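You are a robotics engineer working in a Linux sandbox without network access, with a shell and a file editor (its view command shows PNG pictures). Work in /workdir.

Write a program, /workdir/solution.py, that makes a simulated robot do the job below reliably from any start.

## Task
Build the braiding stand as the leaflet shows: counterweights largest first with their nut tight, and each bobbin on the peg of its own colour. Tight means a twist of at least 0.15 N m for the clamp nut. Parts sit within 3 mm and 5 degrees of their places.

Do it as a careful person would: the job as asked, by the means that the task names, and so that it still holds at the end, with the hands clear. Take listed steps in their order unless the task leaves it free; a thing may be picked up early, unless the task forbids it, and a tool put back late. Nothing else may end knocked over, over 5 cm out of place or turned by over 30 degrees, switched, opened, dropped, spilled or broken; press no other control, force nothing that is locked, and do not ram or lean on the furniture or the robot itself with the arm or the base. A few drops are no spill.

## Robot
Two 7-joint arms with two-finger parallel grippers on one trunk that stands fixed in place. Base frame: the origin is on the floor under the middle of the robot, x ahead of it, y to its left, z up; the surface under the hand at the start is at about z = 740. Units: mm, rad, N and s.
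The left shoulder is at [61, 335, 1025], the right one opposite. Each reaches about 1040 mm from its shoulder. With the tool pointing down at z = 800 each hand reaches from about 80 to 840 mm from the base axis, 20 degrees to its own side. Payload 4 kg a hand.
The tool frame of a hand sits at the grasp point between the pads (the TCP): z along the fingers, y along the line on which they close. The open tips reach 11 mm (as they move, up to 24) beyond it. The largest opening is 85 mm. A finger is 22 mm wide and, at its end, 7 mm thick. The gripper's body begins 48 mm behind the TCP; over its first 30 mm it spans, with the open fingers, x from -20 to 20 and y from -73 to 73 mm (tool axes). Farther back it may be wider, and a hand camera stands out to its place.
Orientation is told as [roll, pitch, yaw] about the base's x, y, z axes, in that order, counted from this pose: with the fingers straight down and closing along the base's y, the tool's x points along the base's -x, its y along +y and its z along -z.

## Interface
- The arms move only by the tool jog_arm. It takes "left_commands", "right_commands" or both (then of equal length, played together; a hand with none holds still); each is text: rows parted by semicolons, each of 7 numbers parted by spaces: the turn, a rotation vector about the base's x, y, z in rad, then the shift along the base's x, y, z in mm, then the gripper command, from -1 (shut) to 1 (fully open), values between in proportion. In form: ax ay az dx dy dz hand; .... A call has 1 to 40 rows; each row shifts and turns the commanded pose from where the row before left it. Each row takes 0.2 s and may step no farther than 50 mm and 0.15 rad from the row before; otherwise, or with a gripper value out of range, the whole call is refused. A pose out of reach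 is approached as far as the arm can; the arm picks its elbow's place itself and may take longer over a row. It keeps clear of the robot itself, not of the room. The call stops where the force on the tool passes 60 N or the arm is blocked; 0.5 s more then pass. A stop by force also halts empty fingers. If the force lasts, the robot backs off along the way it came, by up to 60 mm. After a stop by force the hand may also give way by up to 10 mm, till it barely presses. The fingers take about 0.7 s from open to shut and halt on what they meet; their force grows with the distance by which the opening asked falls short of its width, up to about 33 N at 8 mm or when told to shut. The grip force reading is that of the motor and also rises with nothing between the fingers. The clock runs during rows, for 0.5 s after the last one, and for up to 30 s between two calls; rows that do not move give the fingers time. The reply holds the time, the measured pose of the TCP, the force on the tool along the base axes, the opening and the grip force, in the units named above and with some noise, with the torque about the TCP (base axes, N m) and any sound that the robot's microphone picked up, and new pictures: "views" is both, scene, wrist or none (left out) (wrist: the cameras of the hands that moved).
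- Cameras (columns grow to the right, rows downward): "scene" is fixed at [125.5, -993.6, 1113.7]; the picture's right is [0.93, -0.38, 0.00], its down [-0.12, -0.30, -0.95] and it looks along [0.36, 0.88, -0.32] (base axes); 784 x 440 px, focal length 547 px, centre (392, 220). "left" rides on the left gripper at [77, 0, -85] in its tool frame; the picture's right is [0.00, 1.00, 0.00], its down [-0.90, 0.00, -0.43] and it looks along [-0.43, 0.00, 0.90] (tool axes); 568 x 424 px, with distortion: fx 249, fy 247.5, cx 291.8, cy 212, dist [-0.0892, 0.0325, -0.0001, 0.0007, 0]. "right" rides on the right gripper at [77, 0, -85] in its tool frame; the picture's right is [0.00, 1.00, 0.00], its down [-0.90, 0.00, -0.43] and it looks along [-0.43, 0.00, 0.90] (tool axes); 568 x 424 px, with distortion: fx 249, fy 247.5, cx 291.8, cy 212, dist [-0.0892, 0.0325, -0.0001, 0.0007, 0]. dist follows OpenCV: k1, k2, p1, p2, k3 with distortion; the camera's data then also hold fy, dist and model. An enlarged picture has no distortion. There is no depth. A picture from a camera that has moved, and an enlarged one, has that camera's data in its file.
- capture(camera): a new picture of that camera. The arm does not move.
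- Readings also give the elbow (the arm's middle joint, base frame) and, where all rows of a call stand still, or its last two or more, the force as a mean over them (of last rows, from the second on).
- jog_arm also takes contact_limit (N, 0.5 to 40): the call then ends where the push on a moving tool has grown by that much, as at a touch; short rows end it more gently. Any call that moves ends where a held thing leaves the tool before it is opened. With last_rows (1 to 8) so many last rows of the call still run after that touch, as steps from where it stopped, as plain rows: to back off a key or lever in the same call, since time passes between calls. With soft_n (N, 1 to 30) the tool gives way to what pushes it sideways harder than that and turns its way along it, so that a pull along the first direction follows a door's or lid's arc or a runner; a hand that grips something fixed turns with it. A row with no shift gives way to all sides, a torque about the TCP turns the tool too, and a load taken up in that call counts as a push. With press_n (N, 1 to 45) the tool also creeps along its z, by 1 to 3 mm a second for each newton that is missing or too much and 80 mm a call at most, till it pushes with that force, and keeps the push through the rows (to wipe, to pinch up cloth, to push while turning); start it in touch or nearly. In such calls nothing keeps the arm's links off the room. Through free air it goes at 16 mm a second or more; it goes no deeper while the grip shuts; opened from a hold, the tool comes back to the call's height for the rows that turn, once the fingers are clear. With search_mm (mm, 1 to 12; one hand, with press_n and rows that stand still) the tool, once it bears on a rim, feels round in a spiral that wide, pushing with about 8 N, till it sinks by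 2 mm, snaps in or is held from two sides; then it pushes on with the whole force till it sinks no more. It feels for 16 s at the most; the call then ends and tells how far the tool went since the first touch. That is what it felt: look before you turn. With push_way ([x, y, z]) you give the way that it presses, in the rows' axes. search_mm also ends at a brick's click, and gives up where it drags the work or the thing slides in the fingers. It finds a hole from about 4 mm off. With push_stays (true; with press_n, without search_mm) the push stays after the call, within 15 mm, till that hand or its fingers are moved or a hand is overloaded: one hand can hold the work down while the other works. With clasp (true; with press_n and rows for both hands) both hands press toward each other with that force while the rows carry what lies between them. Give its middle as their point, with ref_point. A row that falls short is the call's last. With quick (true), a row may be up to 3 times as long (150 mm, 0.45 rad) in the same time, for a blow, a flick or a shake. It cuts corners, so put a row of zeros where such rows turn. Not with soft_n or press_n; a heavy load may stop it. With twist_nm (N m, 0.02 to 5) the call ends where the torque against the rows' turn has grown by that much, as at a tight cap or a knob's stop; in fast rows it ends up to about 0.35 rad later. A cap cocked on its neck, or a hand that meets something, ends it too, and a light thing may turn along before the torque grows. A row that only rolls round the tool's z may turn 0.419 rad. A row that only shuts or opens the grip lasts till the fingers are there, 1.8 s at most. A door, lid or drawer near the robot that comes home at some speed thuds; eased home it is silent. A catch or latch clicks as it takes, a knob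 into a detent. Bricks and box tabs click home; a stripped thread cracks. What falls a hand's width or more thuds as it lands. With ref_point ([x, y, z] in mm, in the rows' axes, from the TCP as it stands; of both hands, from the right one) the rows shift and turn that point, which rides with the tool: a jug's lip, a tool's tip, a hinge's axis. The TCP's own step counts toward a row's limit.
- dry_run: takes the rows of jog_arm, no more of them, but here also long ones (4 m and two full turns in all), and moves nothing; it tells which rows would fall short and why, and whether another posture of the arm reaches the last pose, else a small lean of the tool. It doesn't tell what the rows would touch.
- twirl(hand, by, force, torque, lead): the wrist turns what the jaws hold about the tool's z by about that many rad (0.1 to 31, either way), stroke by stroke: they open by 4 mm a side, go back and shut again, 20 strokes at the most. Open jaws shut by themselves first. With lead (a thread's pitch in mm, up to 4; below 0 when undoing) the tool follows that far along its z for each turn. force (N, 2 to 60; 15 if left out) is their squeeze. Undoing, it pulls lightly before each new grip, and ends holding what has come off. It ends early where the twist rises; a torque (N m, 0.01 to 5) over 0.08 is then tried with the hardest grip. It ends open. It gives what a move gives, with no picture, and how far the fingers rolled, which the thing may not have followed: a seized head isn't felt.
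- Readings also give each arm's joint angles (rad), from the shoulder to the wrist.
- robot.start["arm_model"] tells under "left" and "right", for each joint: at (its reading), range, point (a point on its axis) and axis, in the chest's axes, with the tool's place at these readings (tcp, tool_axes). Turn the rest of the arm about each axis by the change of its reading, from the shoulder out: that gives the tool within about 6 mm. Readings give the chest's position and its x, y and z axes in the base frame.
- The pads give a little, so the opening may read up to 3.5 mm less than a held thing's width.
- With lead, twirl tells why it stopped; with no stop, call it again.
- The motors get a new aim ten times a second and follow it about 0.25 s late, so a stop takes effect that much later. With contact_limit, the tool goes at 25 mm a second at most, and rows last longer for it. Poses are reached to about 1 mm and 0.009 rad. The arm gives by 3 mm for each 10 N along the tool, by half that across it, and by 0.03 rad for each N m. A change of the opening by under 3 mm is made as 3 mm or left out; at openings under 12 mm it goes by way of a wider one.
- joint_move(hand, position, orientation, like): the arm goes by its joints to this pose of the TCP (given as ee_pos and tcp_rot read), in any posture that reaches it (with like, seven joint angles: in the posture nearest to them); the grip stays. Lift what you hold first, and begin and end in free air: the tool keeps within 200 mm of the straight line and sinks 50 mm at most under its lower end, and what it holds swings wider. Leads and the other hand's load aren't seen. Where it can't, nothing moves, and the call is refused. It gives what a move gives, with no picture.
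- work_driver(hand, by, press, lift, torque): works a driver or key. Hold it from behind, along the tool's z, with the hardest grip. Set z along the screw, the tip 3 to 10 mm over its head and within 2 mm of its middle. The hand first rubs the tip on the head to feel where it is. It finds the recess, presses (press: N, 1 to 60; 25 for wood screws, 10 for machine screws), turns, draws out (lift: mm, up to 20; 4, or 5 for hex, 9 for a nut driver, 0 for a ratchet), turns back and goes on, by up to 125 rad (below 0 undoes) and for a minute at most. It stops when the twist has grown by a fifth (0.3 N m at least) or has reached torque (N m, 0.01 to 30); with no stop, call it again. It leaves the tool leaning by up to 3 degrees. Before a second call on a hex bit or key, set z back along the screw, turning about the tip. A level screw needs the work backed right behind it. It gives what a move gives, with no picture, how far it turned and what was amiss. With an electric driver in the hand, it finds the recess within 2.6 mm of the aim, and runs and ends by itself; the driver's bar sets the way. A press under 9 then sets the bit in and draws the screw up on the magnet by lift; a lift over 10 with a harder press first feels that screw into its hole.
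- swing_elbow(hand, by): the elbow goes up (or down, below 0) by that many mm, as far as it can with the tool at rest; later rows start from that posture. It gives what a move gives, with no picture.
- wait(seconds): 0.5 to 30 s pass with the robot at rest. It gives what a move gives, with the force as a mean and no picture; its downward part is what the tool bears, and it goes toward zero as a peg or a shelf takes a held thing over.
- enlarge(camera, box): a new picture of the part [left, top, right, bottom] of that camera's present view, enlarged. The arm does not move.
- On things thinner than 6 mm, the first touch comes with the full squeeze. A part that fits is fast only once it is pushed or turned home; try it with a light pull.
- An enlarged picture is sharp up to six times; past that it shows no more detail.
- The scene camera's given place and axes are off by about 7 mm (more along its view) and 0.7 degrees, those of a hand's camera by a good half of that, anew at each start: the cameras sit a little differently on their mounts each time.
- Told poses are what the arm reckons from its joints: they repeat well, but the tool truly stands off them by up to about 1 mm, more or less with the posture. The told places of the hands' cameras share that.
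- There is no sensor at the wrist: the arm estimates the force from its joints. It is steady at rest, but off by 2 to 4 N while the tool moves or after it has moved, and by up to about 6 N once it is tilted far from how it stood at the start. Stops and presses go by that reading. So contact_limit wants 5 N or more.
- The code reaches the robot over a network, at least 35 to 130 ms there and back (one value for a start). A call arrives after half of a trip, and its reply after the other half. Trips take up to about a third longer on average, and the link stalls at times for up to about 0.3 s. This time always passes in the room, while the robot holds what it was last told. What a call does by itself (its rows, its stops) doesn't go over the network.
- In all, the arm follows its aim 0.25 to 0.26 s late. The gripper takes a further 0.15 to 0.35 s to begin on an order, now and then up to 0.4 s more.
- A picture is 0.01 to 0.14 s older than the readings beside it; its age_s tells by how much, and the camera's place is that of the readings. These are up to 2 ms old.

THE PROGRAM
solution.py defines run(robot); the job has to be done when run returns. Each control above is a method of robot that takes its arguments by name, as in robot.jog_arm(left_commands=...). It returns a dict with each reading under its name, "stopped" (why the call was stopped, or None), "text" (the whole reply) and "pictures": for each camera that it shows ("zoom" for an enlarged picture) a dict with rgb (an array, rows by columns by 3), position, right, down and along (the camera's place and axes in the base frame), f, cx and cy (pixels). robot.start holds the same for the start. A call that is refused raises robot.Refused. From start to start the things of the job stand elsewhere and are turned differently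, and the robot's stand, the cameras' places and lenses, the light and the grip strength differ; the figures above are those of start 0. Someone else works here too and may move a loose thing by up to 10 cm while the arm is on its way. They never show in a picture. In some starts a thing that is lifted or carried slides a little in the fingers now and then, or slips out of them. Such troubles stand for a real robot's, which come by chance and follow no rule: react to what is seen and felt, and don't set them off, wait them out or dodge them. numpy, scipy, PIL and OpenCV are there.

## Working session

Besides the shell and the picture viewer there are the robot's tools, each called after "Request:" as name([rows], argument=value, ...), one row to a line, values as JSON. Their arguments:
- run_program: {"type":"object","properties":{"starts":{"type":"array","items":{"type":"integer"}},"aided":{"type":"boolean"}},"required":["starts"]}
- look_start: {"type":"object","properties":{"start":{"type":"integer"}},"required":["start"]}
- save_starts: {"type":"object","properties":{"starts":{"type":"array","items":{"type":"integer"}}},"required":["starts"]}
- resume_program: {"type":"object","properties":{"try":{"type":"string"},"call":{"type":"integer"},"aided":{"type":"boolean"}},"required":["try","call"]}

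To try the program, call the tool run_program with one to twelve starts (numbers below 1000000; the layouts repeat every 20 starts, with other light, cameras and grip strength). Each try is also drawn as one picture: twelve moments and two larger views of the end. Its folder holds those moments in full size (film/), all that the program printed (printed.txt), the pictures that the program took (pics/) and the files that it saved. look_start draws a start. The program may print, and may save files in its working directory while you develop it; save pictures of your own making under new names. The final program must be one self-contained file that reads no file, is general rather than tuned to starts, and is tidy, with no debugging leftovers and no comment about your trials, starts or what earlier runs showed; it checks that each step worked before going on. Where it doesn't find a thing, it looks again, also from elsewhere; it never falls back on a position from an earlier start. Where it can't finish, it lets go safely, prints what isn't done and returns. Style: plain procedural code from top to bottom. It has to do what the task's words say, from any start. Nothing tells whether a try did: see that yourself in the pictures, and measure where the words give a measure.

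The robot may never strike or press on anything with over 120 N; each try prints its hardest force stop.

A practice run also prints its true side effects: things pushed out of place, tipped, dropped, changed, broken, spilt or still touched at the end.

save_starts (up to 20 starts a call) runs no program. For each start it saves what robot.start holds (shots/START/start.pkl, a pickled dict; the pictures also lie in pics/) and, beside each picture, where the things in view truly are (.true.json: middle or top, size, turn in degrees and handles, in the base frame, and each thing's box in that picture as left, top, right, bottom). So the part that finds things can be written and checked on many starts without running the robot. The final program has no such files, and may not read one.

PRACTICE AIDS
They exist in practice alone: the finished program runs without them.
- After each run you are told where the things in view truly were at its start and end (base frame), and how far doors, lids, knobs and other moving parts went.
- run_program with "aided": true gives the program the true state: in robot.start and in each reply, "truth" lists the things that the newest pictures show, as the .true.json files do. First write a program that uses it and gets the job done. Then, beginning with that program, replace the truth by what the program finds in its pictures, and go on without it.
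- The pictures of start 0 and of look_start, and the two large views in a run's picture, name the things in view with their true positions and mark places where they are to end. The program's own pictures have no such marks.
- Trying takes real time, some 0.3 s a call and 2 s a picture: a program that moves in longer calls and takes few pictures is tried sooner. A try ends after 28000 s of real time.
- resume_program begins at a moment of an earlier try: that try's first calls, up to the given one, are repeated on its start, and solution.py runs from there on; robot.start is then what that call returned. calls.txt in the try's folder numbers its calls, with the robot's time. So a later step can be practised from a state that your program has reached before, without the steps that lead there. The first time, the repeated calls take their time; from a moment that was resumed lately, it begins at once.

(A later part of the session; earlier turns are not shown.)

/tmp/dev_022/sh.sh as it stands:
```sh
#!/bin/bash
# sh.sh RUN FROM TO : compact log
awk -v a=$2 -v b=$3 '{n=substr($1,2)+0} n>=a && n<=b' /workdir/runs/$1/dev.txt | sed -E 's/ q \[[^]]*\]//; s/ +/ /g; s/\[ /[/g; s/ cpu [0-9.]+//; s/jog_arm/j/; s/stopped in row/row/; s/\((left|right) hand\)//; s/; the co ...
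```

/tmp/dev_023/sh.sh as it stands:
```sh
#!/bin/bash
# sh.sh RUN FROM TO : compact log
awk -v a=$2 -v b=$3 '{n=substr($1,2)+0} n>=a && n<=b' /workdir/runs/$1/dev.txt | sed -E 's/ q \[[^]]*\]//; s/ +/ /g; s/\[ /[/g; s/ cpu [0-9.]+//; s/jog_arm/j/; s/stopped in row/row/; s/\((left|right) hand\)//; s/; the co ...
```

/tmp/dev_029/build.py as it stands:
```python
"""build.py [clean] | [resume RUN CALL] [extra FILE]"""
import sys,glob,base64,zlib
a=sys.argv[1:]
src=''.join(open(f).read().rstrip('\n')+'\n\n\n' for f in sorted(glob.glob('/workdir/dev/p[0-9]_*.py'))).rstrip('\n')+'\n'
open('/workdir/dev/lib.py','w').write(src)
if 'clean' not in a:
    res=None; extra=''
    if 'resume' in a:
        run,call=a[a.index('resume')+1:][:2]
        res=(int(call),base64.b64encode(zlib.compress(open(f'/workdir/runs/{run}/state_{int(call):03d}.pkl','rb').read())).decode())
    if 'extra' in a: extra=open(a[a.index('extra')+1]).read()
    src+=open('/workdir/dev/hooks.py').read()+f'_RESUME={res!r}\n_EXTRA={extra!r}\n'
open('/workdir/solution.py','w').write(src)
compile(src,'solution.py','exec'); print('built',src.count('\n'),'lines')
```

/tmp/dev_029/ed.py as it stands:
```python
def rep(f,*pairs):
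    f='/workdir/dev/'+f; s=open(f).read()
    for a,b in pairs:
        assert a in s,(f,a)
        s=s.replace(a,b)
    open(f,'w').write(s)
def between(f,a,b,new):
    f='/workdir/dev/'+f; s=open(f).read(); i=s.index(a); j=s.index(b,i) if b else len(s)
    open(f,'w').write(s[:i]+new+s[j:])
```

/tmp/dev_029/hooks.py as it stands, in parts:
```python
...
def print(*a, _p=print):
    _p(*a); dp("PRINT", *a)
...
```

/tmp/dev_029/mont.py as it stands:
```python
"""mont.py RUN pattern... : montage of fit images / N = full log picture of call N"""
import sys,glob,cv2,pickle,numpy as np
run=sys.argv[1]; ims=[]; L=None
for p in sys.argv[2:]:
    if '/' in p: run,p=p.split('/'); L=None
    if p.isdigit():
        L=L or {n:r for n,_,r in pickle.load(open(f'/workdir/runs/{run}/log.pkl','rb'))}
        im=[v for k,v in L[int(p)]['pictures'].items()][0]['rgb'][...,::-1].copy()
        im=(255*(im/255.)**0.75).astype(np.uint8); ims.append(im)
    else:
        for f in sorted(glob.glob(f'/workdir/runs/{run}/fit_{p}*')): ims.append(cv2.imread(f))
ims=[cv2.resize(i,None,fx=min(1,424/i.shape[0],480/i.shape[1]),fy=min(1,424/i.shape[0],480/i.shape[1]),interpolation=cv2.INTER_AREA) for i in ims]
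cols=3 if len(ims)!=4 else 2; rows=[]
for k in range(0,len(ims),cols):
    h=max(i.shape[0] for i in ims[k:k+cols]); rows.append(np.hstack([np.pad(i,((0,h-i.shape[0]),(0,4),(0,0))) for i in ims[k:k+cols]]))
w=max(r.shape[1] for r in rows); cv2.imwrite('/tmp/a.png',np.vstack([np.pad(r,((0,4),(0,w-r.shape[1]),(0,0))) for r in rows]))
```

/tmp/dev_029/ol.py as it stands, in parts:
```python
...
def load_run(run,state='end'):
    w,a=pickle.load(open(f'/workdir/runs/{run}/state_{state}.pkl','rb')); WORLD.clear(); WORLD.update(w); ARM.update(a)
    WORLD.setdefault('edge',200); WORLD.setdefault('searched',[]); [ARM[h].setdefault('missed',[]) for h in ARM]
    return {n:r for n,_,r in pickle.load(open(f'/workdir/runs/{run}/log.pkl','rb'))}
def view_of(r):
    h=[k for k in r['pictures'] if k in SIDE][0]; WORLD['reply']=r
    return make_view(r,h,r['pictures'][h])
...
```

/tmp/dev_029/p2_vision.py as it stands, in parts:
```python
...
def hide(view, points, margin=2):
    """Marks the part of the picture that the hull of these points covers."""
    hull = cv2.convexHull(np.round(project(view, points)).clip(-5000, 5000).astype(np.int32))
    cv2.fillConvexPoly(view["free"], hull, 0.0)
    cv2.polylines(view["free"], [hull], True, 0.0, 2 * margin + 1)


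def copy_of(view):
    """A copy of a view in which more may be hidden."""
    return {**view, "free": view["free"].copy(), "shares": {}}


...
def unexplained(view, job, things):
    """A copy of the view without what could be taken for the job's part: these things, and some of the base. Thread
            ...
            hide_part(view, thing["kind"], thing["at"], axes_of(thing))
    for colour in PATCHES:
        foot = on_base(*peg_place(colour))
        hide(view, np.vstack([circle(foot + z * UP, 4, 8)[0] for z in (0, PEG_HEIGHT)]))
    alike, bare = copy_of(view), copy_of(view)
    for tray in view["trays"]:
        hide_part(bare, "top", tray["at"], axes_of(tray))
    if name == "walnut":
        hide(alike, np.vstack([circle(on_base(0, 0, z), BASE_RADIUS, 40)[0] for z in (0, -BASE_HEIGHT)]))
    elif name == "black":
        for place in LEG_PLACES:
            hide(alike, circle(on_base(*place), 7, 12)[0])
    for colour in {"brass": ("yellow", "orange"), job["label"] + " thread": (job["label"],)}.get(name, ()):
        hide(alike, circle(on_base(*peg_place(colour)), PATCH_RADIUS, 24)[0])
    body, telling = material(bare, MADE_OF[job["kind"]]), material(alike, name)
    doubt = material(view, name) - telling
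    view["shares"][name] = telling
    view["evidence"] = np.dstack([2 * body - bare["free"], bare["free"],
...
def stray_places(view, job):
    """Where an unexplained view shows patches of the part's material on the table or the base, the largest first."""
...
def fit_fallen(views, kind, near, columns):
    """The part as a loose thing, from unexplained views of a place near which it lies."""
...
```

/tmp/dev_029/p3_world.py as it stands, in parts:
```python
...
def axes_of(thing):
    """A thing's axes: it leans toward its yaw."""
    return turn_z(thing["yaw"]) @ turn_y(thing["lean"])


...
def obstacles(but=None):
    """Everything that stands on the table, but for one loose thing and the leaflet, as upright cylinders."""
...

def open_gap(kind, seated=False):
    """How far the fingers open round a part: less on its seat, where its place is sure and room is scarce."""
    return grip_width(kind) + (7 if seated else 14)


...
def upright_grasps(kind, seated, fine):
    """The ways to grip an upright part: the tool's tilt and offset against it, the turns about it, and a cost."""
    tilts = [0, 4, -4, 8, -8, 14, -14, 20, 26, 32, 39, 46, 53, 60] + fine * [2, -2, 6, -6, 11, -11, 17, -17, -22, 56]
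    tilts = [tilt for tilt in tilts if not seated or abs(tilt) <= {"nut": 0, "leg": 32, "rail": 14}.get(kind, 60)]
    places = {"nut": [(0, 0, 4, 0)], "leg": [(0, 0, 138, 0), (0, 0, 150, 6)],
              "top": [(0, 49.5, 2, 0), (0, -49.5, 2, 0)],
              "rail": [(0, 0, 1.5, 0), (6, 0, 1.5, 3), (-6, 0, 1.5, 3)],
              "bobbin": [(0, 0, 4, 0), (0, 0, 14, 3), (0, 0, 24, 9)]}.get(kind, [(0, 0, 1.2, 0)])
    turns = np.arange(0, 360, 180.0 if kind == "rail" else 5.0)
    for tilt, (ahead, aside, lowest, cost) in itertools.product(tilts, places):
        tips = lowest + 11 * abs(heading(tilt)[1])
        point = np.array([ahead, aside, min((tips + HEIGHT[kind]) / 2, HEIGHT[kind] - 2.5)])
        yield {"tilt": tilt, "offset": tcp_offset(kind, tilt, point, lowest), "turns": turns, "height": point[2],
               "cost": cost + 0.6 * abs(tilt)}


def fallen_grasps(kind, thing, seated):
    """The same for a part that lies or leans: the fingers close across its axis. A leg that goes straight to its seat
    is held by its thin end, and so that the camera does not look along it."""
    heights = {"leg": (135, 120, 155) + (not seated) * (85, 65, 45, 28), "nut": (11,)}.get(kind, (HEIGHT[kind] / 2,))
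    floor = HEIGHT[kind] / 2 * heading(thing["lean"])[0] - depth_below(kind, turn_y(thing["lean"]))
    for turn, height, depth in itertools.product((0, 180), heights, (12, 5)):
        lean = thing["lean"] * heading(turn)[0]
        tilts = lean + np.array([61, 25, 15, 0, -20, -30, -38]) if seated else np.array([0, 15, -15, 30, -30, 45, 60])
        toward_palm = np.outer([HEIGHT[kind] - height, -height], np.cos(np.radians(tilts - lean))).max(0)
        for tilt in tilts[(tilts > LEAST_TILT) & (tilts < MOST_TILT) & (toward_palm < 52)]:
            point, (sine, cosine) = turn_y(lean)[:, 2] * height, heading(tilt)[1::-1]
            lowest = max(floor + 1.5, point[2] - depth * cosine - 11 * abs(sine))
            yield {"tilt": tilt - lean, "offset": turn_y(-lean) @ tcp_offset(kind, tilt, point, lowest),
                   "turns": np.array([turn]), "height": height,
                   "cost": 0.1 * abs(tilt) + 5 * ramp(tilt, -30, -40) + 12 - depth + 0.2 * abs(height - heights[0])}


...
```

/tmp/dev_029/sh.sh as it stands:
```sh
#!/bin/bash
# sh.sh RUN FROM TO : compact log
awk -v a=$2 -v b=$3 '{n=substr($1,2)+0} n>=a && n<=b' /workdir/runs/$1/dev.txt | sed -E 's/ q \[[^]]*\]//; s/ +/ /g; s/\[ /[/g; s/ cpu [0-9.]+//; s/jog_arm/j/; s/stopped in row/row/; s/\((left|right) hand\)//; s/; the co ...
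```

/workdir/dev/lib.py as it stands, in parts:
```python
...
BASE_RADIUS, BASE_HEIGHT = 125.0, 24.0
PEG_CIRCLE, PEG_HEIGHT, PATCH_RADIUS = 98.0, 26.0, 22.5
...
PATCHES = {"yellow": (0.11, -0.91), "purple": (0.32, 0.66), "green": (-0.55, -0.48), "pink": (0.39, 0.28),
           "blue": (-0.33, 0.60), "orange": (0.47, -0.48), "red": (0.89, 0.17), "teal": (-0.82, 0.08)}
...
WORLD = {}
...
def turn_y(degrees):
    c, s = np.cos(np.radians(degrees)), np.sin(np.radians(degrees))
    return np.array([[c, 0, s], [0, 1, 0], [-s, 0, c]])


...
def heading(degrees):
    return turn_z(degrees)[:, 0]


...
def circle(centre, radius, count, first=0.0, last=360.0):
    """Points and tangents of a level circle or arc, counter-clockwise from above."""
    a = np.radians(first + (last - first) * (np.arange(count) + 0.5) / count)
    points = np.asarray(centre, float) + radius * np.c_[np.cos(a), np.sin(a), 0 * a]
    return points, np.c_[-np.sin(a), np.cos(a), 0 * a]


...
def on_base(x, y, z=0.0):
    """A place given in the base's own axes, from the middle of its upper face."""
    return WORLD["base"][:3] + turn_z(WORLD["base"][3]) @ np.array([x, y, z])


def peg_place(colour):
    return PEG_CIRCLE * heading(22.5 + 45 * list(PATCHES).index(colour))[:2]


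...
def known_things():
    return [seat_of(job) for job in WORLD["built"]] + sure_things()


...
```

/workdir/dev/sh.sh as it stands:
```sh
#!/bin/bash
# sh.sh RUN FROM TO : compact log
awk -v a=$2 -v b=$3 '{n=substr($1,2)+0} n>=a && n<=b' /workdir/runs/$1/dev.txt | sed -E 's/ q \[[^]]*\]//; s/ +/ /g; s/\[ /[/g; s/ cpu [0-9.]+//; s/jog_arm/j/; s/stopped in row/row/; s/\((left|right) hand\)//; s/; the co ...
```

Request:
run_program(starts=[8,11,12,14,15,17], aided=true)

```text
start 8: the program ran to its end; ended at 1322 s after 566 calls; force stops 0; side effects: none; picture: runs/030_start8/film.png
truly, at the start (base frame, mm): round stand base middle [540.0, -85.0, 776.0], turned -90.0 degrees; largest counterweight middle [522.0, -485.0, 744.0], turned -5.0 degrees; large counterweight middle [566.0, -400.0, 744.0], turned -106.0 degrees; small counterweight middle [409.0, -525.0, 744.0], turned 57.0 degrees; smallest counterweight middle [740.0, -295.0, 744.0], turned -131.0 degrees; stand leg middle [660.0, -299.0, 835.0], turned -91.0 degrees; stand leg middle [659.0, -353.0, 835.0], turned -91.0 degrees; stand leg middle [657.0, -407.0, 835.0], turned -91.0 degrees; stand leg middle [656.0, -461.0, 835.0], turned -91.0 degrees; leg rail middle [415.0, -284.0, 747.0], turned -96.0 degrees; leg rail middle [400.0, -391.0, 747.0], turned -112.0 degrees; weighted bobbin middle [471.0, 81.0, 759.0], turned 176.0 degrees; weighted bobbin middle [461.0, 151.0, 759.0], turned 167.0 degrees; weighted bobbin middle [435.0, 310.0, 759.0], turned -155.0 degrees; weighted bobbin middle [516.0, 353.0, 759.0], turned 58.0 degrees; weighted bobbin middle [398.0, 204.0, 759.0], turned -58.0 degrees
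truly, at the end (base frame, mm): round stand base middle [540.0, -85.0, 776.0], turned -90.0 degrees; largest counterweight middle [540.0, -85.0, 768.0], turned -1.0 degrees; large counterweight middle [540.0, -85.0, 777.0], turned -106.0 degrees; small counterweight middle [540.0, -85.0, 786.0], turned 58.0 degrees; smallest counterweight middle [540.0, -85.0, 795.0], turned -132.0 degrees; stand leg middle [573.0, -43.0, 840.0], turned -92.0 degrees; stand leg middle [573.0, -127.0, 840.0], turned -92.0 degrees; stand leg middle [507.0, -43.0, 840.0], turned -91.0 degrees; stand leg middle [507.0, -127.0, 840.0], turned -92.0 degrees; leg rail middle [540.0, -127.0, 856.0], turned 90.0 degrees; leg rail middle [540.0, -43.0, 856.0], turned -90.0 degrees; weighted bobbin middle [577.0, -176.0, 783.0], turned 126.0 degrees; weighted bobbin middle [631.0, -123.0, 783.0], turned 176.0 degrees; weighted bobbin middle [630.0, -48.0, 783.0], turned 161.0 degrees; weighted bobbin middle [578.0, 5.0, 783.0], turned 118.0 degrees; weighted bobbin middle [503.0, 6.0, 783.0], turned 62.0 degrees
largest weight: the largest weight has left the fingers
nut: the nut has left the fingers
rail 1: the rail has left the fingers
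yellow bobbin: the fingers shut to 0.0 mm on the yellow bobbin
yellow bobbin: the bobbin has left the fingers
top: the top has left the fingers
The braiding stand is built.

start 11: the program ran to its end; ended at 2089 s after 1151 calls; force stops 0; side effects: none; picture: runs/030_start11/film.png
truly, at the start (base frame, mm): round stand base middle [479.0, -57.0, 776.0], turned -82.0 degrees; largest counterweight middle [256.0, -68.0, 744.0], turned -2.0 degrees; large counterweight middle [271.0, -158.0, 744.0], turned -65.0 degrees; small counterweight middle [378.0, -288.0, 744.0], turned 35.0 degrees; smallest counterweight middle [253.0, -338.0, 744.0], turned 51.0 degrees; stand leg middle [596.0, -292.0, 835.0], turned -111.0 degrees; stand leg middle [576.0, -342.0, 835.0], turned -111.0 degrees; stand leg middle [556.0, -392.0, 835.0], turned -111.0 degrees; stand leg middle [536.0, -443.0, 835.0], turned -111.0 degrees; leg rail middle [316.0, -536.0, 747.0], turned -73.0 degrees; leg rail middle [373.0, -379.0, 747.0], turned 118.0 degrees; weighted bobbin middle [492.0, 272.0, 759.0], turned 16.0 degrees; weighted bobbin middle [482.0, 133.0, 759.0], turned -138.0 degrees; weighted bobbin middle [295.0, 76.0, 759.0], turned 160.0 degrees; weighted bobbin middle [413.0, 435.0, 759.0], turned -32.0 degrees; weighted bobbin middle [288.0, 438.0, 759.0], turned 139.0 degrees
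truly, at the end (base frame, mm): round stand base middle [479.0, -57.0, 776.0], turned -82.0 degrees; largest counterweight middle [479.0, -57.0, 768.0], turned 1.0 degrees; large counterweight middle [479.0, -57.0, 777.0], turned -64.0 degrees; small counterweight middle [479.0, -57.0, 786.0], turned 1.0 degrees; smallest counterweight middle [479.0, -57.0, 795.0], turned 50.0 degrees; stand leg middle [506.0, -11.0, 840.0], turned -113.0 degrees; stand leg middle [517.0, -94.0, 840.0], turned 125.0 degrees; stand leg middle [440.0, -19.0, 840.0], turned -114.0 degrees; stand leg middle [452.0, -103.0, 840.0], turned -115.0 degrees; leg rail middle [474.0, -15.0, 856.0], turned -82.0 degrees; leg rail middle [419.0, -143.0, 771.0], turned -71.0 degrees; weighted bobbin middle [492.0, 272.0, 759.0], turned 16.0 degrees; weighted bobbin middle [482.0, 133.0, 759.0], turned -138.0 degrees; weighted bobbin middle [295.0, 76.0, 759.0], turned 160.0 degrees; weighted bobbin middle [413.0, 435.0, 759.0], turned -32.0 degrees; weighted bobbin middle [288.0, 438.0, 759.0], turned 139.0 degrees
largest weight: the fingers shut to 0.0 mm on the largest weight
large weight: the large weight has left the fingers
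small weight: the small weight has left the fingers
leg 2: the leg has left the fingers
rail 1: the rail has left the fingers
rail 2: the rail 2 is not in sight
rail 2: the rail 2 is not in sight
rail 2: the rail 2 is not in sight
rail 2: the rail 2 is not in sight
rail 2: the rail 2 is not in sight
rail 2: the rail 2 is not in sight
rail 2: the rail 2 is not in sight
rail 2: the rail 2 is not in sight
rail 2: the rail 2 is not in sight
rail 2: the rail 2 is not in sight
Not done: rail 2, purple bobbin, yellow bobbin, teal bobbin, red bobbin, orange bobbin, blue bobbin, pink bobbin, green bobbin, top

start 12: the program ran to its end; ended at 1938 s after 1079 calls; force stops 0; side effects: none; picture: runs/030_start12/film.png
truly, at the start (base frame, mm): round stand base middle [438.0, -40.0, 776.0], turned -92.0 degrees; largest counterweight middle [468.0, -264.0, 744.0], turned -89.0 degrees; large counterweight middle [315.0, -293.0, 744.0], turned 48.0 degrees; small counterweight middle [307.0, -421.0, 744.0], turned -84.0 degrees; smallest counterweight middle [482.0, -330.0, 744.0], turned 150.0 degrees; stand leg middle [555.0, -215.0, 835.0], turned -87.0 degrees; stand leg middle [558.0, -269.0, 835.0], turned -87.0 degrees; stand leg middle [561.0, -323.0, 835.0], turned -87.0 degrees; stand leg middle [564.0, -376.0, 835.0], turned -87.0 degrees; leg rail middle [442.0, -509.0, 747.0], turned -98.0 degrees; leg rail middle [584.0, -473.0, 747.0], turned 163.0 degrees; weighted bobbin middle [326.0, 210.0, 759.0], turned -14.0 degrees; weighted bobbin middle [371.0, 303.0, 759.0], turned 158.0 degrees; weighted bobbin middle [578.0, 409.0, 759.0], turned -170.0 degrees; weighted bobbin middle [331.0, 377.0, 759.0], turned 39.0 degrees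; weighted bobbin middle [264.0, 157.0, 759.0], turned -29.0 degrees
truly, at the end (base frame, mm): round stand base middle [438.0, -40.0, 776.0], turned -92.0 degrees; largest counterweight middle [439.0, -40.0, 768.0], turned -91.0 degrees; large counterweight middle [439.0, -40.0, 777.0], turned -61.0 degrees; small counterweight middle [439.0, -40.0, 786.0], turned -87.0 degrees; smallest counterweight middle [439.0, -40.0, 795.0], turned -172.0 degrees; stand leg middle [470.0, -83.0, 840.0], turned -89.0 degrees; stand leg middle [407.0, 3.0, 840.0], turned -88.0 degrees; stand leg middle [404.0, -80.0, 840.0], turned -88.0 degrees; stand leg middle [473.0, 0.0, 840.0], turned -89.0 degrees; leg rail middle [440.0, -50.0, 823.0], turned -92.0 degrees; leg rail middle [441.0, 2.0, 856.0], turned 87.0 degrees; weighted bobbin middle [326.0, 210.0, 759.0], turned -14.0 degrees; weighted bobbin middle [371.0, 303.0, 759.0], turned 158.0 degrees; weighted bobbin middle [578.0, 409.0, 759.0], turned -170.0 degrees; weighted bobbin middle [331.0, 377.0, 759.0], turned 39.0 degrees; weighted bobbin middle [264.0, 157.0, 759.0], turned -29.0 degrees
largest weight: the largest weight has left the fingers
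large weight: the large weight has left the fingers
rail 1: the rail has left the fingers
rail 2: the rail 2 is not in sight
rail 2: the rail 2 is not in sight
rail 2: the rail 2 is not in sight
rail 2: the rail 2 is not in sight
rail 2: the rail 2 is not in sight
rail 2: the rail 2 is not in sight
rail 2: the rail 2 is not in sight
rail 2: the rail 2 is not in sight
rail 2: the rail 2 is not in sight
rail 2: the rail 2 is not in sight
rail 2: the rail 2 is not in sight
Not done: rail 2, purple bobbin, yellow bobbin, teal bobbin, red bobbin, orange bobbin, blue bobbin, pink bobbin, green bobbin, top

start 14: the program ran to its end; ended at 1872 s after 967 calls; force stops 0; side effects: none; picture: runs/030_start14/film.png
truly, at the start (base frame, mm): round stand base middle [540.0, 15.0, 776.0], turned -90.0 degrees; largest counterweight middle [554.0, -372.0, 744.0], turned 108.0 degrees; large counterweight middle [569.0, -231.0, 744.0], turned 87.0 degrees; small counterweight middle [404.0, -389.0, 744.0], turned -161.0 degrees; smallest counterweight middle [468.0, -314.0, 744.0], turned -177.0 degrees; stand leg middle [645.0, -205.0, 835.0], turned -86.0 degrees; stand leg middle [649.0, -259.0, 835.0], turned -86.0 degrees; stand leg middle [653.0, -313.0, 835.0], turned -86.0 degrees; stand leg middle [656.0, -367.0, 835.0], turned -86.0 degrees; leg rail middle [442.0, -206.0, 747.0], turned -8.0 degrees; leg rail middle [365.0, -117.0, 747.0], turned -168.0 degrees; weighted bobbin middle [507.0, 402.0, 759.0], turned -90.0 degrees; weighted bobbin middle [346.0, 241.0, 759.0], turned -57.0 degrees; weighted bobbin middle [392.0, 382.0, 759.0], turned -3.0 degrees; weighted bobbin middle [354.0, 464.0, 759.0], turned 31.0 degrees; weighted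 bobbin middle [503.0, 529.0, 759.0], turned -3.0 degrees
truly, at the end (base frame, mm): round stand base middle [540.0, 15.0, 776.0], turned -90.0 degrees; largest counterweight middle [539.0, 15.0, 768.0], turned 108.0 degrees; large counterweight middle [539.0, 15.0, 777.0], turned 88.0 degrees; small counterweight middle [539.0, 15.0, 786.0], turned -161.0 degrees; smallest counterweight middle [539.0, 15.0, 795.0], turned -178.0 degrees; stand leg middle [572.0, 57.0, 840.0], turned -86.0 degrees; stand leg middle [573.0, -27.0, 840.0], turned -86.0 degrees; stand leg middle [506.0, 57.0, 840.0], turned -86.0 degrees; stand leg middle [506.0, -27.0, 840.0], turned -85.0 degrees; leg rail middle [540.0, -27.0, 856.0], turned -90.0 degrees; leg rail middle [539.0, 57.0, 856.0], turned 90.0 degrees; weighted bobbin middle [577.0, -76.0, 783.0], turned -35.0 degrees; weighted bobbin middle [631.0, -22.0, 783.0], turned 10.0 degrees; weighted bobbin middle [630.0, 52.0, 783.0], turned -43.0 degrees; weighted bobbin middle [577.0, 105.0, 783.0], turned 92.0 degrees; weighted bobbin middle [502.0, 105.0, 783.0], turned 108.0 degrees
rail 1: the rail has left the fingers
rail 2: the rail has left the fingers
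yellow bobbin: the bobbin has left the fingers
pink bobbin: the bobbin has left the fingers
green bobbin: the bobbin has left the fingers
top: the top has left the fingers
top: the fingers do not get down round the top
top: the fingers do not get down round the top
top: the fingers do not get down round the top
top: the fingers do not get down round the top
top: the top is not where it seemed to be
top: the top is not where it seemed to be
top: the top is not where it seemed to be
top: the top is not where it seemed to be
top: the top is not where it seemed to be
top: the top is not where it seemed to be
top: the top is not where it seemed to be
top: the top is not where it seemed to be
top: the top is not where it seemed to be
Not done: top

start 15: the program ran to its end; ended at 1413 s after 641 calls; force stops 0; side effects: none; picture: runs/030_start15/film.png
truly, at the start (base frame, mm): round stand base middle [516.0, -28.0, 776.0], turned -87.0 degrees; largest counterweight middle [417.0, -417.0, 744.0], turned -36.0 degrees; large counterweight middle [428.0, -235.0, 744.0], turned 28.0 degrees; small counterweight middle [343.0, -151.0, 744.0], turned -158.0 degrees; smallest counterweight middle [527.0, -449.0, 744.0], turned -23.0 degrees; stand leg middle [651.0, -279.0, 835.0], turned -81.0 degrees; stand leg middle [659.0, -333.0, 835.0], turned -81.0 degrees; stand leg middle [667.0, -386.0, 835.0], turned -81.0 degrees; stand leg middle [675.0, -440.0, 835.0], turned -81.0 degrees; leg rail middle [516.0, -527.0, 747.0], turned -74.0 degrees; leg rail middle [563.0, -324.0, 747.0], turned -163.0 degrees; weighted bobbin middle [578.0, 149.0, 759.0], turned -157.0 degrees; weighted bobbin middle [390.0, 164.0, 759.0], turned 153.0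 degrees; weighted bobbin middle [474.0, 455.0, 759.0], turned -69.0 degrees; weighted bobbin middle [508.0, 175.0, 759.0], turned -99.0 degrees; weighted bobbin middle [617.0, 396.0, 759.0], turned 130.0 degrees
truly, at the end (base frame, mm): round stand base middle [516.0, -28.0, 776.0], turned -87.0 degrees; largest counterweight middle [516.0, -27.0, 768.0], turned -38.0 degrees; large counterweight middle [515.0, -28.0, 777.0], turned 22.0 degrees; small counterweight middle [516.0, -28.0, 786.0], turned -161.0 degrees; smallest counterweight middle [516.0, -27.0, 795.0], turned -23.0 degrees; stand leg middle [551.0, -68.0, 840.0], turned -84.0 degrees; stand leg middle [481.0, 13.0, 840.0], turned -82.0 degrees; stand leg middle [485.0, -71.0, 840.0], turned -84.0 degrees; leg rail middle [518.0, -69.0, 856.0], turned -87.0 degrees; leg rail middle [514.0, 15.0, 856.0], turned -87.0 degrees; weighted bobbin middle [558.0, -117.0, 783.0], turned -163.0 degrees; weighted bobbin middle [608.0, -60.0, 783.0], turned 179.0 degrees; weighted bobbin middle [604.0, 14.0, 783.0], turned -17.0 degrees; weighted bobbin middle [549.0, 65.0, 783.0], turned -36.0 degrees; weighted bobbin middle [474.0, 61.0, 783.0], turned -27.0 degrees; weighted bobbin middle [423.0, 5.0, 783.0], turned -139.0 degrees
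smallest weight: the smallest weight has left the fingers
nut: the nut has left the fingers
nut: the nut meets nothing where its seat should be
rail 2: the rail has left the fingers
yellow bobbin: the bobbin has left the fingers
yellow bobbin: the bobbin has left the fingers
top: the top has left the fingers
The braiding stand is built.

start 17: the program ran to its end; ended at 1493 s after 700 calls; force stops 0; side effects: none; picture: runs/030_start17/film.png
truly, at the start (base frame, mm): round stand base middle [563.0, 82.0, 776.0], turned -81.0 degrees; largest counterweight middle [442.0, -116.0, 744.0], turned 159.0 degrees; large counterweight middle [370.0, -243.0, 744.0], turned -54.0 degrees; small counterweight middle [357.0, -360.0, 744.0], turned -45.0 degrees; smallest counterweight middle [428.0, -391.0, 744.0], turned -24.0 degrees; stand leg middle [665.0, -112.0, 835.0], turned -94.0 degrees; stand leg middle [661.0, -166.0, 835.0], turned -94.0 degrees; stand leg middle [658.0, -220.0, 835.0], turned -94.0 degrees; stand leg middle [654.0, -274.0, 835.0], turned -94.0 degrees; leg rail middle [467.0, -227.0, 747.0], turned 57.0 degrees; leg rail middle [554.0, -332.0, 747.0], turned 69.0 degrees; weighted bobbin middle [453.0, 416.0, 759.0], turned 56.0 degrees; weighted bobbin middle [415.0, 522.0, 759.0], turned 136.0 degrees; weighted bobbin middle [478.0, 264.0, 759.0], turned 66.0 degrees; weighted bobbin middle [351.0, 470.0, 759.0], turned 101.0 degrees; weighted bobbin middle [375.0, 239.0, 759.0], turned -87.0 degrees
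truly, at the end (base frame, mm): round stand base middle [563.0, 81.0, 776.0], turned -81.0 degrees; largest counterweight middle [563.0, 81.0, 768.0], turned 158.0 degrees; large counterweight middle [563.0, 82.0, 777.0], turned 6.0 degrees; stand leg middle [524.0, 118.0, 840.0], turned -95.0 degrees; stand leg middle [537.0, 35.0, 840.0], turned -95.0 degrees; leg rail middle [570.0, 40.0, 856.0], turned 99.0 degrees; leg rail middle [557.0, 123.0, 856.0], turned 99.0 degrees; weighted bobbin middle [614.0, -3.0, 783.0], turned -89.0 degrees; weighted bobbin middle [658.0, 58.0, 783.0], turned 169.0 degrees; weighted bobbin middle [647.0, 132.0, 783.0], turned -18.0 degrees; weighted bobbin middle [512.0, 166.0, 783.0], turned -82.0 degrees; weighted bobbin middle [468.0, 105.0, 783.0], turned -130.0 degrees; weighted bobbin middle [480.0, 30.0, 783.0], turned 9.0 degrees; weighted bobbin middle [540.0, -14.0, 783.0], turned 65.0 degrees; ring top middle [563.0, 81.0, 928.0], turned -81.0 degrees; clamp nut middle [563.0, 81.0, 808.0], turned 46.0 degrees
largest weight: the largest weight has left the fingers
large weight: the large weight has left the fingers
leg 2: the leg has left the fingers
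purple bobbin: the bobbin has left the fingers
purple bobbin: the bobbin has left the fingers
teal bobbin: the bobbin has left the fingers
teal bobbin: the bobbin has left the fingers
red bobbin: the bobbin has left the fingers
blue bobbin: the bobbin has left the fingers
green bobbin: the bobbin has left the fingers
top: the top has left the fingers
The braiding stand is built.
```

```bash
cd /workdir; for d in runs/0[12]*; do n=$(grep -c "DROP INJ" $d/dev.txt 2>/dev/null); python3 - "$d" <<'EOF'
import sys,re,os
f=sys.argv[1]+'/dev.txt'
if os.path.exists(f):
    L=open(f).read().split('\n'); out=[]; inj=-99
    for l in L:
        m=re.match(r'\[(\d+)',l)
        if not m: continue
        n=int(m[1])
        if 'DROP INJ' in l: inj=n
        if 'PRINT' in l and 'left the fingers' in l and n-inj>2: out.append(l.split('PRINT')[1].split(':')[0].strip())
    steps=sum('==== STEP' in l for l in L)
    if steps>10: print(sys.argv[1][5:],steps,out)
EOF
done; for s in 8 11 12 14 15 17; do python3 - runs/030_start$s <<'EOF'
import sys,re,os
L=open(sys.argv[1]+'/dev.txt').read().split('\n'); out=[]; inj=-99
for l in L:
    m=re.match(r'\[(\d+)',l)
    if not m: continue
    n=int(m[1])
    if 'DROP INJ' in l: inj=n
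    if 'PRINT' in l and 'left the fingers' in l and n-inj>2: out.append((n,l.split('PRINT')[1].split(':')[0].strip()))
print(sys.argv[1][5:],out)
EOF
done
```

```text
013_start0 16 []
013_start5 16 []
015_start10 14 []
015_start4 19 []
015_start5 20 []
018_start41 24 []
018_start42 14 []
018_start46 24 ['leg 1', 'purple bobbin']
018_start47 20 []
018_start48 22 ['small weight']
018_start49 20 []
018_start51 21 []
018_start52 18 []
018_start53 20 []
019_start41 21 []
019_start42 20 ['large weight']
019_start43 24 ['leg 2', 'pink bobbin']
019_start47 24 ['smallest weight', 'orange bobbin']
019_start50 32 []
019_start51 16 ['teal bobbin']
019_start52 20 []
019_start56 23 []
020_start42 24 ['smallest weight', 'rail 2', 'green bobbin']
020_start44 23 []
020_start45 20 []
020_start51 22 ['small weight']
020_start54 21 []
020_start55 21 []
020_start57 22 ['large weight', 'purple bobbin']
020_start58 20 []
021_start0 21 []
021_start1 13 []
021_start13 14 []
021_start3 13 []
021_start6 19 ['leg 2']
021_start8 18 []
022_start0 11 []
022_start1 12 []
022_start13 18 []
022_start2 17 []
022_start6 13 ['rail 1']
022_start9 19 []
023_start10 33 ['smallest weight', 'teal bobbin']
023_start16 30 []
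023_start3 17 []
023_start4 25 []
023_start5 27 []
023_start7 24 []
025_start7 11 []
030_start8 []
030_start11 []
030_start12 []
030_start14 []
030_start15 [(418, 'yellow bobbin')]
030_start17 [(342, 'purple bobbin'), (391, 'teal bobbin')]
```

```bash
cd /workdir; n=$(grep -n "DROP INJECTED top" runs/030_start14/dev.txt | head -1 | sed -E 's/.*\[([0-9]+) .*/\1/'); echo $n; dev/sh.sh 030_start14 $((n-12)) $((n+60)) 170 | grep -v "route" | head -90
```

```text
500
[488] j l 2 [501.7 108.3 823.3] F [1.4 2.1 -0.6] gap 35.1 
[489] j l 14 {'cl': 7} [502.1 107.8 793.3] F [1.9 1.5 0.9] gap 35.1 row 14 : TOUCH
[489] lowered, left -0.3 foot off [-0.1 -0.4 -0.3]
[491] j l 6 [502.2 107.8 842.5] F [0.4 1. -2.1] gap 43.1 
[491] fit bobbin foot [502.1 105.9 764.3] d [-0. -0.5 -0. ] rot [-0. -0.2 -0. ] edge 0.93
[491] seated green bobbin True
[491] ==== STEP top
[491] plan top left 0 [0. -49.5 20.9] [575.3 276.6 760.9 260. 0. ] [491.3 23.9 938.9 260. 0. ] cost 10
[493] j l 4 [576.2 275.2 826.5] F [0.8 1.9 0.2] gap 43.1 
[494] fit top foot [632.3 265.8 740. ] d [0.8 8.6 0. ] rot [0. 0. 9.7] edge 0.93
[495] j l 2 [583.5 275.1 798.6] F [2.6 2.2 0.1] gap 74.5 
[496] j l 8 {'cl': 10} [583.2 273.7 760.8] F [1.6 -0.8 1.6] gap 74.5 
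[497] fit top foot [631.7 264.9 740. ] d [0.9 -0.1 -0. ] rot [0. 0. -0.7] edge 0.91
[497] fit top foot [631.7 264.8 739.8] d [0.1 0.1 -0.2] rot [0.1 0.1 0. ] edge 0.89
[498] j l 5 [583.8 274.7 797.1] F [0.2 0.7 -2.9] gap 60.8 
[500] j l 14 [464.3 132.7 1001.7] F [2.3 1.8 1.5] gap 77.1 
[500] DROP INJECTED top 11 of 21
[501] PRINT top: the top has left the fingers
[501] look at [540.1 15.3 940. ] left [521.5 -12.5 1030.1 236.3 0. ]
[503] j l 4 [521.4 -12.8 1029.6] F [0.7 1.9 0.1] gap 0.0 
[504] base True [540.09, 15.3, 763.96, -0.0] d [0.0, 0.0, 0.0, 0.0]
[504] fit top foot [541.7 16.4 918. ] d [-1.8 0.8 -0. ] rot [-0. 0. 0.] edge 0.37
[504] seated top False
[504] ==== STEP top
[504] look at [463.4 132.8 760. ] left [461.4 128.8 966.6 243.3 0. ]
[506] j l 4 [461.6 128.8 966.7] F [1.9 1. 2.4] gap 85.1 
[507] plan top left 0 [0. -49.5 20.9] [467.1 196.9 760.9 245. 0. ] [495.2 36.2 938.9 245. 0. ] cost 7
[509] j l 4 [467.9 197.4 825.1] F [1.7 0.8 0.1] gap 85.1 
[510] fit top foot [508.4 183.2 740. ] d [-5. -6.3 -0. ] rot [0. 0. -73.2] edge 0.26
[510] stray [[506.0, 152.0, 755.0]]
[510] look at [506.5 152.3 755. ] left [497. 129.2 879.1 247.7 0. ]
[512] j l 2 [496.7 130. 879.9] F [1.7 1.7 1.9] gap 85.1 
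[513] stray [[506.0, 169.0, 755.0]]
[513] look at [505.9 168.6 755. ] left [499.7 163.5 881.4 39.5 -15. ]
[515] j l 31 [499.5 162. 881. ] F [1.8 0. 1.2] gap 85.1 
[516] fit top foot [505.2 189. 740. ] d [-7.9 -8.4 -0. ] rot [0. -0. 0.8] edge 0.30
[516] fit top foot [512. 194.2 740. ] d [11.5 10.8 -0. ] rot [0. 0. 78.5] edge 0.36
[516] FALLEN top mid [510. 178.5 781.3] yaw 104 lean 20 score 0.92
[516] plan top right 20.35647995161108 [2.4 0. 17.5] [510. 178.5 788.2 284.4 0. ] [480.6 -262.3 757.5 285. 20.4] cost 24 RELAY
[518] j l 20 [489.9 499.4 1085.7] F [1.7 -0.4 0.3] gap 85.1 
[520] j r 23 [510.6 177.2 852.8] F [0. 1.2 1.1] gap 43.5 
[523] j r 2 [509.4 178.6 853.3] F [1.5 -1. 0.5] gap 74.5 
[524] j r 14 {'cl': 10} [509. 179.8 819. ] F [-0.3 1.6 2.7] gap 74.5 row 11 : TOUCH
[524] PRINT top: the fingers do not get down round the top
[526] j r 5 [509.3 178.9 868.7] F [1.5 0.3 -0.1] gap 74.5 
[526] look at [540.1 15.3 940. ] right [559.8 -11.7 1030.1 306.1 0. ]
[528] j r 9 [560.2 -12.2 1029.9] F [-0.3 1.2 -0.7] gap 74.5 
[529] base True [540.09, 15.3, 763.96, -0.0] d [0.0, 0.0, 0.0, 0.0]
[529] fit top foot [537.3 15.3 918. ] d [-1.7 -2.2 -0. ] rot [-0. -0. 0.3] edge 0.26
[529] seated top False
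[529] ==== STEP top
[529] look at [510.9 174.8 760. ] left [506.6 174. 966.6 190.4 0. ]
[531] j r 18 [489.3 -500. 1086.3] F [0.1 0.6 0.9] gap 85.1 
[533] j l 8 [506.5 173.6 966.3] F [1.5 1.7 1.5] gap 85.1 
[534] plan top left 0 [0. -49.5 20.9] [493.4 226.7 760.9 190. 0. ] [531.5 64.1 938.9 190. 0. ] cost 5
[536] j l 4 [493.6 226.7 826.3] F [1.4 1.1 2.3] gap 85.1 
[537] fit top foot [495.3 179.3 740. ] d [6.4 -2.4 0. ] rot [-0. -0. 5.3] edge 0.31
[537] stray [[498.0, 161.0, 755.0]]
[537] look at [497.5 161. 755. ] left [472.8 157.4 879.1 188.3 0. ]
[539] j l 2 [472.7 157.2 879.2] F [2. 1.1 2. ] gap 85.1 
[540] stray [[501.0, 176.0, 755.0]]
[540] look at [501.1 175.5 755. ] left [493.3 174.1 881.4 10.1 -15. ]
[542] j l 24 [492.7 175. 881.1] F [1.4 -0.7 1. ] gap 85.1 
[543] fit top foot [500. 185.9 740. ] d [11. -8.6 -0. ] rot [-0. -0. -78.3] edge 0.34
[543] fit top foot [516.7 189.1 740. ] d [6.3 9.2 0. ] rot [0. 0. -75.6] edge 0.38
[543] FALLEN top mid [512.1 179. 779.8] yaw 82 lean 20 score 0.96
[543] plan top left 20.323301118095415 [2.4 0. 17.5] [512.1 179. 786.7 261.6 0. ] [477.6 -260.4 757.5 190. 20.3] cost 29 RELAY
[545] j l 36 [511.3 178. 852.2] F [3.4 1.8 1.4] gap 85.1 
[548] j l 14 {'cl': 10} [512.6 179.4 817.5] F [1.8 0. 4.4] gap 75.2 row 10 : TOUCH
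[548] PRINT top: the fingers do not get down round the top
[550] j l 5 [512.1 179.3 867.7] F [0.9 0.8 1.1] gap 75.2 
[550] look at [540.1 15.3 940. ] left [521.5 -12.5 1030.1 236.3 0. ]
[552] j l 10 [521.8 -13.5 1029. ] F [0.3 1.7 2.1] gap 75.2 
[553] base True [540.09, 15.3, 763.96, -0.0] d [0.0, 0.0, 0.0, 0.0]
[553] fit top foot [542. 15.5 918. ] d [-1.3 1.5 -0. ] rot [-0. -0.1 0.1] edge 0.34
[553] seated top False
[553] ==== STEP top
[553] look at [511.6 175.2 760. ] left [510.1 171.1 966.6 250.5 0. ]
[555] j l 5 [510. 171.7 967.2] F [1.3 1.4 1.3] gap 85.1 
[556] plan top left 0 [0. -49.5 20.9] [472.1 203.8 760.9 230. 0. ] [502.2 47.1 938.9 230. 0. ] cost 8
[558] j l 4 [472. 203.9 825.7] F [1.9 1.5 2.5] gap 85.1 
[559] fit top foot [507.4 184.2 740. ] d [-7.7 -9.9 0. ] rot [-0. -0. -72.8] edge 0.29
[559] stray [[504.0, 151.0, 755.0]]
[559] look at [504.4 150.8 755. ] left [494.8 127.8 879.1 247.4 0. ]
```

```bash
cd /workdir; grep -E "DROP INJECTED rail|STEP rail" runs/030_start11/dev.txt | head -5; n=$(grep "DROP INJECTED rail" runs/030_start11/dev.txt | head -1 | sed -E 's/.*\[([0-9]+) .*/\1/'); dev/sh.sh 030_start11 $((n-3)) $((n+70)) 150 | grep -v -E "route| j [lr] " | head -50; grep -n "def measure_loose" -B2 -A32 dev/p2_vision.py; grep -n "def fit_part" -A22 dev/p2_vision.py
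```

```text
[298 t790] ==== STEP rail 1
[307 t810] DROP INJECTED rail 1 14 of 23
[311 t817] ==== STEP rail 1
[450 t1068] ==== STEP rail 2
[582 t1298] ==== STEP rail 2
[304] fit rail foot [373.1 -378.7 740. ] d [-0.6 -0.1 -0. ] rot [-0. 0. -0.1] edge 0.86
[304] fit rail foot [372.8 -378.9 739.5] d [0.4 0. -0.5] rot [-0. -0.1 0. ] edge 0.86
[307] text: heard: thud
[307] DROP INJECTED rail 1 14 of 23
[308] PRINT rail 1: the rail has left the fingers
[308] look at [473.7 -15.2 864.3] right [478.2 -48.4 954.4 277.7 0. ]
[311] base True [479.1, -56.61, 764.27, 7.61] d [-0.08, 0.23, 0.02, 0.07]
[311] fit rail foot [470.8 -12.8 850.3] d [-2.5 -2.4 -0. ] rot [0. -0. -1.1] edge 0.31
[311] seated rail 1 False
[311] ==== STEP rail 1
[311] look at [448.6 -106.5 760. ] right [449.8 -255.7 903. 270.5 45. ]
[314] stray [[378.0, -150.0, 755.0]]
[314] look at [377.8 -150.5 755. ] right [377.8 -175.4 879.1 270.1 0. ]
[317] stray [[387.0, -162.0, 755.0]]
[317] look at [386.6 -162.4 755. ] right [390.4 -169.4 881.4 117.9 -15. ]
[320] FALLEN rail mid [408.1 -145.4 769.6] yaw -160 lean 7 score 0.49 TRUE d [10.9 2.4 1.4] leg rail tilt 180
[320] look at [386.6 -162.4 755. ] right [378.7 -162.1 881.4 357.9 -15. ]
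[323] FALLEN rail mid [407.8 -145.1 767.8] yaw -158 lean 9 score 0.43 TRUE d [11.2 2.1 3.2] leg rail tilt 180
[323] look at [448.6 -106.5 760. ] right [405.8 -82.2 960.7 330.5 -15. ]
[326] stray [[391.0, -165.0, 755.0]]
[326] look at [390.5 -165.4 755. ] right [401.9 -187.6 879.1 297.2 0. ]
[329] stray [[387.0, -161.0, 755.0], [703.0, -185.0, 755.0]]
[329] look at [386.7 -160.7 755. ] right [436.3 -253.7 825.1 298.1 45. ]
[332] FALLEN rail mid [407.8 -143.2 768.3] yaw 29 lean 0 score 0.46 TRUE d [11.2 0.2 2.7] leg rail tilt 180
[332] look at [386.7 -160.7 755. ] right [378.7 -160.5 881.4 358.1 -15. ]
[335] FALLEN rail mid [409.8 -148.4 774.4] yaw -167 lean 23 score 0.40 TRUE d [9.2 5.4 -3.4] leg rail tilt 180
[340] stray [[375.0, -176.0, 755.0]]
[340] look at [374.6 -176.2 755. ] right [352.3 -187.4 879.1 206.8 0. ]
[345] stray [[381.0, -157.0, 755.0]]
[345] look at [381.3 -157.5 755. ] right [374.5 -153.3 881.4 328.9 -15. ]
[348] FALLEN rail mid [410.2 -152. 771.7] yaw -164 lean 24 score 0.57 TRUE d [8.8 9. -0.7] leg rail tilt 180
[348] look at [381.3 -157.5 755. ] right [379.3 -262.9 825.1 268.9 45. ]
[351] FALLEN rail mid [409.4 -149.2 771.5] yaw -164 lean 19 score 0.43 TRUE d [9.6 6.2 -0.5] leg rail tilt 180
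[354] stray [[377.0, -151.0, 755.0]]
[354] look at [376.9 -151.1 755. ] right [355.3 -163.7 879.1 210.1 0. ]
[357] stray [[382.0, -160.0, 755.0]]
[357] look at [381.8 -160.5 755. ] right [379. -265.9 825.1 268.5 45. ]
[360] FALLEN rail mid [408.1 -145.2 771.2] yaw -157 lean 16 score 0.54 TRUE d [10.9 2.2 -0.2] leg rail tilt 180
[360] look at [381.8 -160.5 755. ] right [375. -156.3 881.4 328.5 -15. ]
[363] FALLEN rail mid [408.3 -145.3 771.9] yaw -157 lean 16 score 0.44 TRUE d [10.7 2.3 -0.9] leg rail tilt 180
[368] stray [[691.0, 5.0, 755.0]]
[368] look at [691. 4.8 755. ] left [660.9 52.4 868.4 122.3 15. ]
[371] stray []
[376] stray [[374.0, -152.0, 755.0]]
477-
478-
479:def measure_loose(view, thing):
480-    """Measures an upright loose thing in a close picture; tells whether it is there."""
481-    kind = thing["kind"]
482-    turn = {"top": (90, 3), "nut": (15, 5), "rail": (6, 3)}.get(kind, (0, 1))
483-    reach = 16.5 if kind == "top" else 7.5
484-    stages = [([reach, reach, 0, 0, 0, 0], [1.5] * 6), ([1.5, 1.5, 0, 0, 0, turn[0]], [1.5] * 5 + [turn[1]]),
485-              ([1, 1, 0, 0, 0, turn[0] and 2], [0.5] * 5 + [1])]
486-    lean = 1.0 if kind == "leg" else 0.03
487-    foot, axes, on_edge = fit_part(view, kind, thing["at"], turn_z(thing["yaw"]), stages, [3, 3, 0.03, lean, lean, 5])
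488-    if on_edge < 0.55:
489-        return False
490-    middle = foot + (165 if kind == "leg" else 0) * axes[:, 2]
491-    thing.update(at=np.array([*middle[:2], thing["at"][2]]), yaw=bearing(axes[:, 0]))
492-    return True
493-
494-
495-def hide_part(view, kind, foot, axes, margin=2):
496-    hide(view, foot + part_points(kind) @ axes.T, margin)
497-
498-
499-def refit_base(view, held=None, spans=(6, 4, 2.5)):
500-    """Takes the base's pose anew from a picture; tells whether its patches and holes are near where they were."""
501-    view = copy_of(view)
502-    for part in WORLD["built"]:
503-        hide_part(view, part["kind"], on_base(*part["seat"]), turn_z(WORLD["base"][3]))
504-    if held is not None:
505-        hide_part(view, *held)
506-    pose, on_edge, in_sight = fit_outline([view], lambda pose, _: base_outline(pose), WORLD["base"], [4, 4, 0.3, 2],
507-                                          spans)
508-    if on_edge > 0.6 and in_sight > 0.08:
509-        WORLD["base"] = pose
510-    return on_edge > 0.6 or in_sight < 0.15
511-
451:def fit_part(view, kind, foot, axes, stages, spread, pivot=0.0):
452-    """Where a part stands in a picture, near a guess: its foot, its axes and the share of its outline on edges.
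453-
454-    It is sought by a shift (mm) and a turn (degrees) about its point at the pivot's height; both count along the
455-    level axes of the hand: ahead, along the closing line, and up."""
456-    frame = turn_z(bearing(view["tool"][1][:, 1]) - 90)
457-
458-    def pose(numbers):
459-        turned = Rotation.from_rotvec(np.radians(numbers[..., 3:]) @ frame.T).as_matrix() @ axes
460-        return foot + pivot * (axes[:, 2] - turned[..., 2]) + numbers[..., :3] @ frame.T, turned
461-
462-    def outline(numbers, view):
463-        place, turned = pose(numbers)
464-        points, tangents = part_outline(kind, (view["origin"] - place) @ turned)
465-        return place + points @ turned.T, tangents @ turned.T
466-
467-    def merit(trials):
468-        places, turns = pose(trials)
469-        eye = (view["origin"] - foot) @ axes
470-        points, tangents = [local @ turns.transpose(0, 2, 1) for local in part_outline(kind, eye)]
471-        nearness = 1 - 0.006 * np.linalg.norm(trials[:, :3], axis=1)
472-        return edge_strength(view, places[:, None] + points, tangents) * nearness
473-
```

```bash
cd /workdir; cat > /tmp/e.py <<'EOF'
exec(open('/workdir/dev/ed.py').read())
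rep('p2_vision.py',("""        hide(alike, np.vstack([circle(on_base(0, 0, z), BASE_RADIUS, 40)[0] for z in (0, -BASE_HEIGHT)]))
""","""        plain = copy_of(view)
        hide(alike, np.vstack([circle(on_base(0, 0, z), BASE_RADIUS, 40)[0] for z in (0, -BASE_HEIGHT)]))
        for colour in PATCHES:
            hide(plain, circle(on_base(*peg_place(colour)), PATCH_RADIUS - 3, 24)[0], 0)
        alike["free"] += view["free"] - plain["free"]
"""))
rep('p3_world.py',("""    for turn, height, depth in itertools.product((0, 180), heights, (12, 5)):
""","""    for turn, height, depth, aside in itertools.product((0, 180), heights, (12, 5), grip_sides(kind)):
"""),
("""            point, (sine, cosine) = turn_y(lean)[:, 2] * height, heading(tilt)[1::-1]
""","""            point, (sine, cosine) = turn_y(lean) @ [0, aside, height], heading(tilt)[1::-1]
"""),
("""              "top": [(0, 49.5, 2, 0), (0, -49.5, 2, 0)],
""","""              "top": [(0, aside, 2, 0) for aside in grip_sides(kind)],
"""),
("""def open_gap(kind""",'''def grip_sides(kind):
    """How far beside its axis a part is gripped."""
    return (49.5, -49.5) if kind == "top" else (0.0,)


def open_gap(kind'''))
EOF
python3 /tmp/e.py; python3 dev/build.py; cat > /tmp/t.py <<'EOF'
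exec(open('/workdir/dev/ol.py').read())
L=load_run('030_start11','311'); job=WORLD['jobs'][0]
for calls,near in (((317,320),(387,-162)),((317,320,323),(387,-162)),((329,332),(387,-161)),((345,348),(381,-157)),((357,360),(381,-160))):
    views=[unexplained(view_of(L[c]),job,known_things()) for c in calls]
    near=stray_places(views[0],job)[0]
    r=fit_fallen(views,'rail',near,obstacles())
    print(calls,near.round(),(r['at']+axes_of(r)[:,2]*7).round(1),round(r['yaw']),round(r['lean']),round(r['score'],2),r['on edge'],flush=True)
EOF
python3 /tmp/t.py; python3 dev/mont.py 030_start11 320 332 030_start14/513 516
```

```text
built 2149 lines
(317, 320) [ 387. -162.  755.] [ 408.3 -145.8  770.1] -160 8 0.68 True
(317, 320, 323) [ 387. -162.  755.] [ 408.1 -144.2  778.8] -156 27 0.58 True
(329, 332) [ 387. -161.  755.] [ 408.8 -146.5  772.8] -158 0 0.61 True
(345, 348) [ 381. -157.  755.] [ 411.5 -150.2  775.5] 196 14 0.83 True
(357, 360) [ 382. -160.  755.] [ 409.2 -147.7  770.7] -162 13 0.78 True
```

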